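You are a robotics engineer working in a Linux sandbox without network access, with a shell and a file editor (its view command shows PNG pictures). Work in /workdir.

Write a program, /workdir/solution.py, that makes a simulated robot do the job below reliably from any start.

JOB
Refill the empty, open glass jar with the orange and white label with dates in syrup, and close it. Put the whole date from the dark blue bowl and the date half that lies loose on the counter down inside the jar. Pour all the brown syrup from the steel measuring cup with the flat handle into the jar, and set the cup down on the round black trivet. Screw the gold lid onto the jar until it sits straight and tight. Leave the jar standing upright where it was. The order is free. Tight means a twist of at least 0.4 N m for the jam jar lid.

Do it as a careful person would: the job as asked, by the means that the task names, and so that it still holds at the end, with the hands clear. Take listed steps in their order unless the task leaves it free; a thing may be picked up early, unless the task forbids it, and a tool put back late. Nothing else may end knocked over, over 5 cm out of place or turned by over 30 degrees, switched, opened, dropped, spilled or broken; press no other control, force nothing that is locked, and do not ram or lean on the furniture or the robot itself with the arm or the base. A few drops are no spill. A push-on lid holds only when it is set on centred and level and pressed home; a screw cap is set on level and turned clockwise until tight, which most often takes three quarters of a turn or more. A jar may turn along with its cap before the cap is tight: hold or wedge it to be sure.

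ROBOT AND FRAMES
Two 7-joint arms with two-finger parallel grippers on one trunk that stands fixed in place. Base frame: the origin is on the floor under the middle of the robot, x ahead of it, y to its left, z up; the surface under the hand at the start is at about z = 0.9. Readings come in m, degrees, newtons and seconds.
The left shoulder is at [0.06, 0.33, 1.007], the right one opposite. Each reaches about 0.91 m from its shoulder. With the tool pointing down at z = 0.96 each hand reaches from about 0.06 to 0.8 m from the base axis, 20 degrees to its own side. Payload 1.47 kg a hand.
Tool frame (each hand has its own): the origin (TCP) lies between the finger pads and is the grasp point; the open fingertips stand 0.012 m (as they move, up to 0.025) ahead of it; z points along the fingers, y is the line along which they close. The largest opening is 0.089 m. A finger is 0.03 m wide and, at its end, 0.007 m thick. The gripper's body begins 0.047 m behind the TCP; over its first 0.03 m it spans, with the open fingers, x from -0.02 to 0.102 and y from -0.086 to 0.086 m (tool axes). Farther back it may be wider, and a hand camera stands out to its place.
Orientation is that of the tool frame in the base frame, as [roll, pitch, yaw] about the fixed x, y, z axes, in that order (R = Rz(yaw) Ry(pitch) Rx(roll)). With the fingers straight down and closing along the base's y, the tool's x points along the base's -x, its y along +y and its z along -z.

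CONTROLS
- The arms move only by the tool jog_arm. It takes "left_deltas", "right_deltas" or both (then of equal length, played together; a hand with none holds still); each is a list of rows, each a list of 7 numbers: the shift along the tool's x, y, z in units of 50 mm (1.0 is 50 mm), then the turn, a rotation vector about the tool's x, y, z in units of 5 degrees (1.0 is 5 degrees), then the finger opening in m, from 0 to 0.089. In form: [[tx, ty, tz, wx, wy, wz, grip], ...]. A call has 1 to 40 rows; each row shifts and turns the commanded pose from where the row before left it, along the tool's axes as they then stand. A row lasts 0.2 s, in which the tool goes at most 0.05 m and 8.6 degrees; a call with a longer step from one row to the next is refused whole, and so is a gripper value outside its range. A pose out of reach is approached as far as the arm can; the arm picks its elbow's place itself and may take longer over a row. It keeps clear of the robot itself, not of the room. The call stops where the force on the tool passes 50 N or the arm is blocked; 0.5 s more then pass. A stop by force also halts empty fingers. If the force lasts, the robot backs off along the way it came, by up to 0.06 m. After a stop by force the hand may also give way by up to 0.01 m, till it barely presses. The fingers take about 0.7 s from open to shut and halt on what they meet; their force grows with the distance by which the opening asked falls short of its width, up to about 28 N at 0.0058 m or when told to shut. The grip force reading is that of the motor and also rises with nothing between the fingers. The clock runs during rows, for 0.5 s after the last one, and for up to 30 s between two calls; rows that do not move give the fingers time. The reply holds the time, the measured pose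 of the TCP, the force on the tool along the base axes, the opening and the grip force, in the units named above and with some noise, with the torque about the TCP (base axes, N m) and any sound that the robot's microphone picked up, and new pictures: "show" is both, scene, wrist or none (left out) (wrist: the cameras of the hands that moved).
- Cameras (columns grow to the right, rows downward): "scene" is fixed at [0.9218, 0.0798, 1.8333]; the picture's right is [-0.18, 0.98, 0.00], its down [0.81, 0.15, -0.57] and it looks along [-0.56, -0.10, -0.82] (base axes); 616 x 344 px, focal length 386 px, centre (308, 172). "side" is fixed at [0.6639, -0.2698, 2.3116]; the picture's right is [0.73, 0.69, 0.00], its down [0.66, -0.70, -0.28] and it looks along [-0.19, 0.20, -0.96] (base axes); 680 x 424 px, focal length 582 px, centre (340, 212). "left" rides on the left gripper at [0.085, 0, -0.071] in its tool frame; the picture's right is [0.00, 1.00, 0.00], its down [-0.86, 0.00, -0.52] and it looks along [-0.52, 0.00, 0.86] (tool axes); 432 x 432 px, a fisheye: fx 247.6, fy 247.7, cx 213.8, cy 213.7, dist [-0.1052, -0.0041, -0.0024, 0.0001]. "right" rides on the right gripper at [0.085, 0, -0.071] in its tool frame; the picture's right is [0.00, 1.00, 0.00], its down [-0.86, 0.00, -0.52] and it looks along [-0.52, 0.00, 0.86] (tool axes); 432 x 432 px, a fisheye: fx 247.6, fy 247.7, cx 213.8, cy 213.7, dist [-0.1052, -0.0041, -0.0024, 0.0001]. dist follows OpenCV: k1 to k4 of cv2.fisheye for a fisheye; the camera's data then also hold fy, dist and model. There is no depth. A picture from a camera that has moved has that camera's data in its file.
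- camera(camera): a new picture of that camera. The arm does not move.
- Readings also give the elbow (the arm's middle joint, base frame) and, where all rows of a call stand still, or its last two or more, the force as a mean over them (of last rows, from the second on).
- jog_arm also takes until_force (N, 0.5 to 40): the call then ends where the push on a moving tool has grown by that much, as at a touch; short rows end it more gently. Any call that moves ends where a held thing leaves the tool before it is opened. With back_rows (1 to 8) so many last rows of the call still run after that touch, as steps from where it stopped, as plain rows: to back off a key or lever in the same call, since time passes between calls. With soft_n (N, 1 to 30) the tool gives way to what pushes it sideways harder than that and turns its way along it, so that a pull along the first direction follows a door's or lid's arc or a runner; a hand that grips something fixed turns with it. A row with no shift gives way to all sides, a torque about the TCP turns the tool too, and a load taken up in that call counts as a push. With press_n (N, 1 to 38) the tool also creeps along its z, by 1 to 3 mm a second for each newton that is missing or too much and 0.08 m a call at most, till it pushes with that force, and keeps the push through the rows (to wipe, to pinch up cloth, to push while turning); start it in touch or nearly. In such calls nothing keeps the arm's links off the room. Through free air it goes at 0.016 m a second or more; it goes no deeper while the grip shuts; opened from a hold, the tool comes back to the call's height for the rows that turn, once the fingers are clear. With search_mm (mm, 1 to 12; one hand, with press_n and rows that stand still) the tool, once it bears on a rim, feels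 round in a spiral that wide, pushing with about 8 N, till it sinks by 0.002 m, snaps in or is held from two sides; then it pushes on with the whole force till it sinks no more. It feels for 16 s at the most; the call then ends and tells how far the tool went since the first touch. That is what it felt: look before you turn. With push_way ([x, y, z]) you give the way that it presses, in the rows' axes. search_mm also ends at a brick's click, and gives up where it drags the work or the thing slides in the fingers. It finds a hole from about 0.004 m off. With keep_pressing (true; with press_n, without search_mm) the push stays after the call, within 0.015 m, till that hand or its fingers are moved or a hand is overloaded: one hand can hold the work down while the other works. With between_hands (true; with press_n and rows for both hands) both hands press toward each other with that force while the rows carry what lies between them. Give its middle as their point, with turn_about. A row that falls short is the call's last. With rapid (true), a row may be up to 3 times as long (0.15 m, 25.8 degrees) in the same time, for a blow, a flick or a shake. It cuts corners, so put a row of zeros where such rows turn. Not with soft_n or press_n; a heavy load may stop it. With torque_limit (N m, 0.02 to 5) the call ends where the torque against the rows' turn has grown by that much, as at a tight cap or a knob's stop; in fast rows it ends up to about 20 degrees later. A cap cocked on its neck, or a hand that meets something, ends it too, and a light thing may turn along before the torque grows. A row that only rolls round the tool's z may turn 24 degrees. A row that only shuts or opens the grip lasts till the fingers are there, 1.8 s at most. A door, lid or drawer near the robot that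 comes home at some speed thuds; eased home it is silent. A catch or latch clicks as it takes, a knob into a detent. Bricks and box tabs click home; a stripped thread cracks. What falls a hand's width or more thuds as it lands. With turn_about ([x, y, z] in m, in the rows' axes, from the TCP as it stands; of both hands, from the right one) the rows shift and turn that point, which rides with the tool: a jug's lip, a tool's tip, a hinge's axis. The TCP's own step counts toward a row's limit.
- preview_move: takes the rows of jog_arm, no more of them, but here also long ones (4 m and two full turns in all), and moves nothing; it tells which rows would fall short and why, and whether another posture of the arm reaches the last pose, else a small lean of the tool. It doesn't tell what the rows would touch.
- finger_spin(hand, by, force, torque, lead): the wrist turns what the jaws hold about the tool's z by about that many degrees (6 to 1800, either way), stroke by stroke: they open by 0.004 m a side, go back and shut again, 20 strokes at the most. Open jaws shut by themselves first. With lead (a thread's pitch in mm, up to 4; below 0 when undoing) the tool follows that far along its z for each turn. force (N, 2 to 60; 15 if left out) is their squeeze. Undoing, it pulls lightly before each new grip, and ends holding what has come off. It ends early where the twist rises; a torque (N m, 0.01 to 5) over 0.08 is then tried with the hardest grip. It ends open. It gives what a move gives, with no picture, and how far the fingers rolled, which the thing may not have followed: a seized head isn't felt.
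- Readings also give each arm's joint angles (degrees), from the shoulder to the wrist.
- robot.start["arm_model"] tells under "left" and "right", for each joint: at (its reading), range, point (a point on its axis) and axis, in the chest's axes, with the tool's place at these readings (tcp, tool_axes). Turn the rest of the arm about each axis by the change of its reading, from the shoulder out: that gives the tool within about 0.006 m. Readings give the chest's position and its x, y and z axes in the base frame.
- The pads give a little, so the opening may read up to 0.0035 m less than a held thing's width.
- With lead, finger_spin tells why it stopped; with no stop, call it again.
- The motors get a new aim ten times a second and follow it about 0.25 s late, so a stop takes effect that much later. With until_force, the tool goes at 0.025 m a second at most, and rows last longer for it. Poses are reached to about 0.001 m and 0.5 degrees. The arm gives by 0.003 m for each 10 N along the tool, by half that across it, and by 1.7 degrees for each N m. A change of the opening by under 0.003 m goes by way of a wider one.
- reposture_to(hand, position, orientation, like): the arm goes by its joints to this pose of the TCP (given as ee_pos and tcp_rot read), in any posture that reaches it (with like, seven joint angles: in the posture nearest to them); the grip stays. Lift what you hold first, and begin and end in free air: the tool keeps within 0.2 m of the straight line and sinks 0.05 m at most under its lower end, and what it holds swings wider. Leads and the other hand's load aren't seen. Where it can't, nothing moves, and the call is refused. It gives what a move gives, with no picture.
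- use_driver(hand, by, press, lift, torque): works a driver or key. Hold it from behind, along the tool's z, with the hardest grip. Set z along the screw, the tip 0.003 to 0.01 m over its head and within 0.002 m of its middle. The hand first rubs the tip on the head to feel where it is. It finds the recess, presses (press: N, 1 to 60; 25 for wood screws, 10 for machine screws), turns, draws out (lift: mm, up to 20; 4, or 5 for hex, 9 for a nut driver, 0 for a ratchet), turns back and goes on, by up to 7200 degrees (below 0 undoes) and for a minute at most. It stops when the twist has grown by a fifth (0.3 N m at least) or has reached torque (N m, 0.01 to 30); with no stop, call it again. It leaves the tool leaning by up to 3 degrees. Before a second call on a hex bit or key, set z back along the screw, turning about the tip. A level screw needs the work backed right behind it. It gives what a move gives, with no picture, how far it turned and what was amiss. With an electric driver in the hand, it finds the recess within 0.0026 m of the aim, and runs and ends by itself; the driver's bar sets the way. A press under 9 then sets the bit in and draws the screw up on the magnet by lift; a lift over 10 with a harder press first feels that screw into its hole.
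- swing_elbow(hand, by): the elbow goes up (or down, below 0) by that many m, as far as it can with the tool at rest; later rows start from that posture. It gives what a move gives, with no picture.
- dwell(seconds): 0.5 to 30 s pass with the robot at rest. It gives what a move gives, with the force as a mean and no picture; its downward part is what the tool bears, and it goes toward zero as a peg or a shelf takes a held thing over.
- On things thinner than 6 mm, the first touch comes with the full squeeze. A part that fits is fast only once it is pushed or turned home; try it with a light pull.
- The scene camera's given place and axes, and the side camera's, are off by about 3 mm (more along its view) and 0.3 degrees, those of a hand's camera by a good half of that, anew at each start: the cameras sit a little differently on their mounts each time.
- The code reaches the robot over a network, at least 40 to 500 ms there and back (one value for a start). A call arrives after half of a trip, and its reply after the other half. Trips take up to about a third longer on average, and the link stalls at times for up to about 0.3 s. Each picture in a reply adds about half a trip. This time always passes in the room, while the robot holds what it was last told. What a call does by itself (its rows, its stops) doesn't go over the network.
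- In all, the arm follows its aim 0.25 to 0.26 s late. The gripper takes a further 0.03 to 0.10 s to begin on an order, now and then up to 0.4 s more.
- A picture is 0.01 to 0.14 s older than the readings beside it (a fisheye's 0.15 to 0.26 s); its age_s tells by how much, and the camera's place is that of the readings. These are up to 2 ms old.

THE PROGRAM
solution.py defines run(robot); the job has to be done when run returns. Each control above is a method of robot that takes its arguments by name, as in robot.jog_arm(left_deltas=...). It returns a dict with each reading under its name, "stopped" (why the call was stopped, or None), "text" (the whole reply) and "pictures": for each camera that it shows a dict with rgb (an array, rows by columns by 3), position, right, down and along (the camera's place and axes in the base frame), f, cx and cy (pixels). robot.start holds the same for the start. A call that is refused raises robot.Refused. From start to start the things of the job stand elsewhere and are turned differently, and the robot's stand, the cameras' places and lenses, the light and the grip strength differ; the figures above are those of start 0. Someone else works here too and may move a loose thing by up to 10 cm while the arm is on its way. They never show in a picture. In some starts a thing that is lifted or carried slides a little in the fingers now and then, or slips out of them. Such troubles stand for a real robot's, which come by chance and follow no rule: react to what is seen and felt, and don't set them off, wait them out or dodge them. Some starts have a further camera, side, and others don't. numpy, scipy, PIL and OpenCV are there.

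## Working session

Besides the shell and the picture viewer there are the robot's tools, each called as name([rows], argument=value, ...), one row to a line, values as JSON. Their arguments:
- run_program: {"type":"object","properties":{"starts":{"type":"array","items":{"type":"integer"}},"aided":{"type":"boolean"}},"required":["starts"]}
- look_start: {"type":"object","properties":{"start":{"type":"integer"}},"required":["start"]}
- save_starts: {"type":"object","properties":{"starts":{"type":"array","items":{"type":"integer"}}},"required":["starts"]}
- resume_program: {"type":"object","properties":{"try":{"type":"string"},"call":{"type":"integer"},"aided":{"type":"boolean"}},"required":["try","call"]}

Start 0 reads:
time_s: 0.0
left_ee_pos: [0.3603, 0.154, 1.2541]
left_tcp_rot: [180.0, 0.0, 180.0]
left_contact_force: [-0.2, 0.1, -1.1]
left_torque: [-0.05, 0.02, 0.0]
left_finger_gap: 0.0888
left_gripper_force: 0.0
left_joint angles: [51.6, -14.5, -15.8, 82.4, -4.2, 111.5, -145.2]
left_elbow: [0.0562, 0.3566, 1.3034]
right_ee_pos: [0.2941, -0.1274, 1.2778]
right_tcp_rot: [180.0, 0.0, 180.0]
right_contact_force: [0.5, -0.4, 1.0]
right_torque: [-0.02, -0.02, -0.02]
right_finger_gap: 0.0889
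right_gripper_force: 0.1
right_joint angles: [45.0, -17.6, -2.8, 81.0, -0.9, 116.5, -138.0]
right_elbow: [0.035, -0.3596, 1.2996]
chest position: [-0.0002, 0.0001, 1.007]
chest axes: [[1.0, 0.0, 0.0], [0.0, 1.0, 0.0], [0.0, 0.0, 1.0]]
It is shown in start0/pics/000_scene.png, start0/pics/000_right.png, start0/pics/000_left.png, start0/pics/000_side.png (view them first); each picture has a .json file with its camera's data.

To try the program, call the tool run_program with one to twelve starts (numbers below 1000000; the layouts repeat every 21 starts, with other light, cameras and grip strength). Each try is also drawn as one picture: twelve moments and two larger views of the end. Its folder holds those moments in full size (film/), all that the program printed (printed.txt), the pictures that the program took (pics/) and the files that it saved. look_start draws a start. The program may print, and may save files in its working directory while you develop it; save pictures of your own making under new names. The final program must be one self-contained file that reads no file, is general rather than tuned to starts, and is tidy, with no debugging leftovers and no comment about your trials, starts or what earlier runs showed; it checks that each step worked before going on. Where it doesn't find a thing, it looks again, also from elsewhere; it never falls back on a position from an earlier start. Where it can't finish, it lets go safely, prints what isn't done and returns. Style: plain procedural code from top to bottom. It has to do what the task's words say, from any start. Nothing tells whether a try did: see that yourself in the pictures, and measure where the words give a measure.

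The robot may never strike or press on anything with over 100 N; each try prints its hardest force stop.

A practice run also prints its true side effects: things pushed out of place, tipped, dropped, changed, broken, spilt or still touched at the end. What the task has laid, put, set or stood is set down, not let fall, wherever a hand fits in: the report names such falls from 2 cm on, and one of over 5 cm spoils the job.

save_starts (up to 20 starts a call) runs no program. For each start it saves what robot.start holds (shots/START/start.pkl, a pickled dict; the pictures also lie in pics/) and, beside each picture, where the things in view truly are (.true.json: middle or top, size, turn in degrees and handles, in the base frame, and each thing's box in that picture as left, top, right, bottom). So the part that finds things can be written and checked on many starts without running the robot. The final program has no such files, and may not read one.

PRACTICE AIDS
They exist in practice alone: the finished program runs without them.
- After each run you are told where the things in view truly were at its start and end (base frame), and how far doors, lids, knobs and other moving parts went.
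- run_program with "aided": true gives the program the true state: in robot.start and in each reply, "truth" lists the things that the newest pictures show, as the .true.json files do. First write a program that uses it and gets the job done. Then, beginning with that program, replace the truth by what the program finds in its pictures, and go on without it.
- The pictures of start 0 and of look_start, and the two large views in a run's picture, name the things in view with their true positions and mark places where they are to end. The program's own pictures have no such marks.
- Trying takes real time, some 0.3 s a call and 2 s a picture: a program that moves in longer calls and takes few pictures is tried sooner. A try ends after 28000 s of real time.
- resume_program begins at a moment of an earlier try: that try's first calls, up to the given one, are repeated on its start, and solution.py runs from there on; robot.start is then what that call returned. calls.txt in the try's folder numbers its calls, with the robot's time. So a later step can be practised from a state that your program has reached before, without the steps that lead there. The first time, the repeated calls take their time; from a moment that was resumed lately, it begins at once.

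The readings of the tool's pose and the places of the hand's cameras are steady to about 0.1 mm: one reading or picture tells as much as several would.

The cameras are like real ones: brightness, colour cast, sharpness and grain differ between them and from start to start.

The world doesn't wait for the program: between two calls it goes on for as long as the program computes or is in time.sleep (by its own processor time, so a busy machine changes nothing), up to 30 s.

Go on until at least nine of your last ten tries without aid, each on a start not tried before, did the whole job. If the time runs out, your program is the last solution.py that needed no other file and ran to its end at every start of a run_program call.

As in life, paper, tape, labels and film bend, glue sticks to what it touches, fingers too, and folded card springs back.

```bash
cd /workdir; ls -laR . | head -50; cat start0/pics/*.json; nproc; free -g; python3 -c "import cv2, scipy, numpy; print(cv2.__version__, scipy.__version__, numpy.__version__)"; pip list 2>/dev/null
```

```text
.:
total 16
drwxr-xr-x  4 agent agent 4096 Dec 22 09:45 .
drwxr-xr-x 22 root  root  4096 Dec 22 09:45 ..
drwxr-xr-x  2 agent agent 4096 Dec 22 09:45 pics
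drwxr-xr-x  3 agent agent 4096 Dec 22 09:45 start0

./pics:
total 8
drwxr-xr-x 2 agent agent 4096 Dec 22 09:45 .
drwxr-xr-x 4 agent agent 4096 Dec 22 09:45 ..

./start0:
total 12
drwxr-xr-x 3 agent agent 4096 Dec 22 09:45 .
drwxr-xr-x 4 agent agent 4096 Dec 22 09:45 ..
drwxr-xr-x 2 agent agent 4096 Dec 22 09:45 pics

./start0/pics:
total 1160
drwxr-xr-x 2 agent agent   4096 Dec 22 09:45 .
drwxr-xr-x 3 agent agent   4096 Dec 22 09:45 ..
-rw-r--r-- 1 agent agent    269 Jan  1  1970 000_left.json
-rw-r--r-- 1 agent agent 238220 Jan  1  1970 000_left.png
-rw-r--r-- 1 agent agent    270 Jan  1  1970 000_right.json
-rw-r--r-- 1 agent agent 237279 Jan  1  1970 000_right.png
-rw-r--r-- 1 agent agent    198 Jan  1  1970 000_scene.json
-rw-r--r-- 1 agent agent 289617 Jan  1  1970 000_scene.png
-rw-r--r-- 1 agent agent    198 Jan  1  1970 000_side.json
-rw-r--r-- 1 agent agent 392400 Jan  1  1970 000_side.png
{"position": [0.276, 0.1532, 1.3245], "right": [0.0003, 1.0, -0.0012], "down": [0.856, 0.0004, 0.517], "along": [0.517, -0.0012, -0.856], "f": 247.6, "cx": 213.8, "cy": 213.7, "fy": 247.7, "dist": [-0.1052, -0.0041, -0.0024, 0.0001], "model": "fisheye", "age_s": 0.243}{"position": [0.2099, -0.1272, 1.3488], "right": [0.0005, 1.0, -0.0013], "down": [0.856, 0.0002, 0.517], "along": [0.517, -0.0014, -0.856], "f": 247.6, "cx": 213.8, "cy": 213.7, "fy": 247.7, "dist": [-0.1052, -0.0041, -0.0024, 0.0001], "model": "fisheye", "age_s": 0.19}{"position": [0.9218, 0.0798, 1.8333], "right": [-0.1821, 0.9833, 0.0], "down": [0.8107, 0.1502, -0.5659], "along": [-0.5564, -0.1031, -0.8245], "f": 386.1, "cx": 308.0, "cy": 172.0, "age_s": 0.045}{"position": [0.6639, -0.2698, 2.3116], "right": [0.7256, 0.6881, 0.0], "down": [0.6605, -0.6965, -0.2803], "along": [-0.1928, 0.2034, -0.9599], "f": 582.5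, "cx": 340.0, "cy": 212.0, "age_s": 0.032}2
               total        used        free      shared  buff/cache   available
Mem:               3           0           3           0           0           3
Swap:              0           0           0
4.12.0 1.16.1 2.3.5
```

View /workdir/start0/pics/000_scene.png

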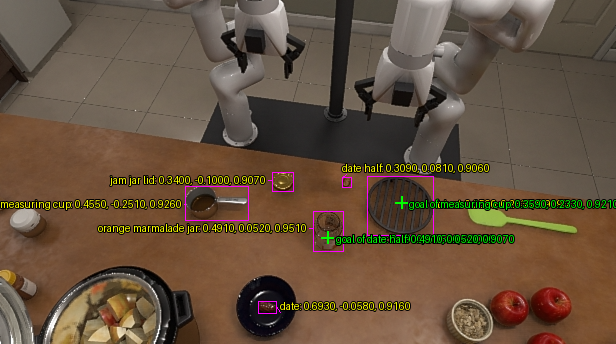

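View /workdir/start0/pics/000_side.png

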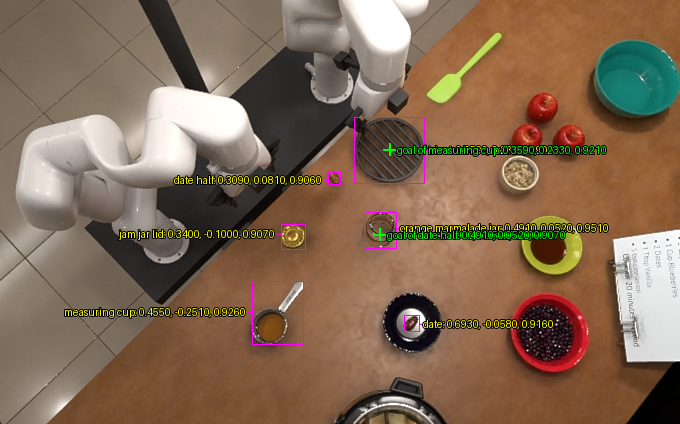

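View /workdir/start0/pics/000_left.png

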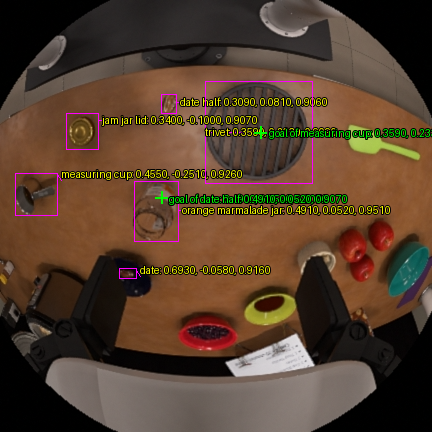

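View /workdir/start0/pics/000_right.png

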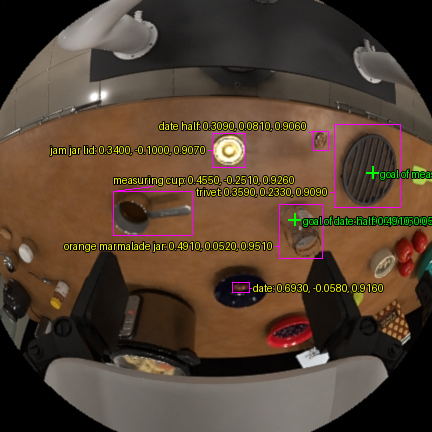

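save_starts(starts=[0,1,2,3,4,5,6,7,8,9,10,11,12,13,14,15,16,17,18,19])

```text
shots/0: start.pkl, pics/000_scene.true.json, pics/000_right.true.json, pics/000_left.true.json, pics/000_side.true.json
shots/1: start.pkl, pics/000_scene.true.json, pics/000_right.true.json, pics/000_left.true.json, pics/000_side.true.json
shots/2: start.pkl, pics/000_scene.true.json, pics/000_right.true.json, pics/000_left.true.json, pics/000_side.true.json
shots/3: start.pkl, pics/000_scene.true.json, pics/000_right.true.json, pics/000_left.true.json, pics/000_side.true.json
shots/4: start.pkl, pics/000_scene.true.json, pics/000_right.true.json, pics/000_left.true.json, pics/000_side.true.json
shots/5: start.pkl, pics/000_scene.true.json, pics/000_right.true.json, pics/000_left.true.json, pics/000_side.true.json
shots/6: start.pkl, pics/000_scene.true.json, pics/000_right.true.json, pics/000_left.true.json, pics/000_side.true.json
shots/7: start.pkl, pics/000_scene.true.json, pics/000_right.true.json, pics/000_left.true.json, pics/000_side.true.json
shots/8: start.pkl, pics/000_scene.true.json, pics/000_right.true.json, pics/000_left.true.json, pics/000_side.true.json
shots/9: start.pkl, pics/000_scene.true.json, pics/000_right.true.json, pics/000_left.true.json, pics/000_side.true.json
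shots/10: start.pkl, pics/000_scene.true.json, pics/000_right.true.json, pics/000_left.true.json, pics/000_side.true.json
shots/11: start.pkl, pics/000_scene.true.json, pics/000_right.true.json, pics/000_left.true.json, pics/000_side.true.json
start 12: the simulator could not run this start; take another
shots/13: start.pkl, pics/000_scene.true.json, pics/000_right.true.json, pics/000_left.true.json, pics/000_side.true.json
shots/14: start.pkl, pics/000_scene.true.json, pics/000_right.true.json, pics/000_left.true.json, pics/000_side.true.json
shots/15: start.pkl, pics/000_scene.true.json, pics/000_right.true.json, pics/000_left.true.json, pics/000_side.true.json
shots/16: start.pkl, pics/000_scene.true.json, pics/000_right.true.json, pics/000_left.true.json, pics/000_side.true.json
shots/17: start.pkl, pics/000_scene.true.json, pics/000_right.true.json, pics/000_left.true.json, pics/000_side.true.json
shots/18: start.pkl, pics/000_scene.true.json, pics/000_right.true.json, pics/000_left.true.json, pics/000_side.true.json
shots/19: start.pkl, pics/000_scene.true.json, pics/000_right.true.json, pics/000_left.true.json, pics/000_side.true.json
```

```bash
cd /workdir; ls; ls shots shots/0 shots/0/pics; cat shots/0/pics/*scene*true.json
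```

```text
pics
shots
start0
shots:
0
1
10
11
13
14
15
16
17
18
19
2
3
4
5
6
7
8
9

shots/0:
pics
start.pkl

shots/0/pics:
000_left.json
000_left.png
000_left.true.json
000_right.json
000_right.png
000_right.true.json
000_scene.json
000_scene.png
000_scene.true.json
000_side.json
000_side.png
000_side.true.json
{"time_s": 0.0, "things": [{"name": "date", "centre": [0.693, -0.058, 0.916], "size": [0.042, 0.025, 0.019], "yaw": -90.0, "tilt": 0, "foot_top_z": [0.906, 0.925], "box": [258, 301, 276, 313]}, {"name": "orange marmalade jar", "centre": [0.491, 0.052, 0.951], "size": [0.072, 0.072, 0.103], "yaw": -177.0, "tilt": 0, "foot_top_z": [0.9, 1.003], "box": [313, 211, 343, 251]}, {"name": "date half", "centre": [0.309, 0.081, 0.906], "size": [0.034, 0.025, 0.011], "yaw": 168.0, "tilt": 0, "foot_top_z": [0.9, 0.911], "box": [342, 177, 351, 187]}, {"name": "measuring cup", "centre": [0.455, -0.251, 0.926], "size": [0.165, 0.078, 0.052], "yaw": 98.0, "tilt": 0, "foot_top_z": [0.9, 0.952], "handles": [[0.448, -0.203, 0.95]], "box": [185, 186, 248, 220]}, {"name": "trivet", "centre": [0.359, 0.233, 0.909], "size": [0.18, 0.18, 0.018], "yaw": -5.0, "tilt": 0, "foot_top_z": [0.9, 0.918], "box": [367, 176, 433, 235]}, {"name": "jam jar lid", "centre": [0.34, -0.1, 0.907], "size": [0.061, 0.061, 0.014], "yaw": -90.0, "tilt": 0, "foot_top_z": [0.9, 0.914], "box": [272, 172, 293, 191]}]}
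```

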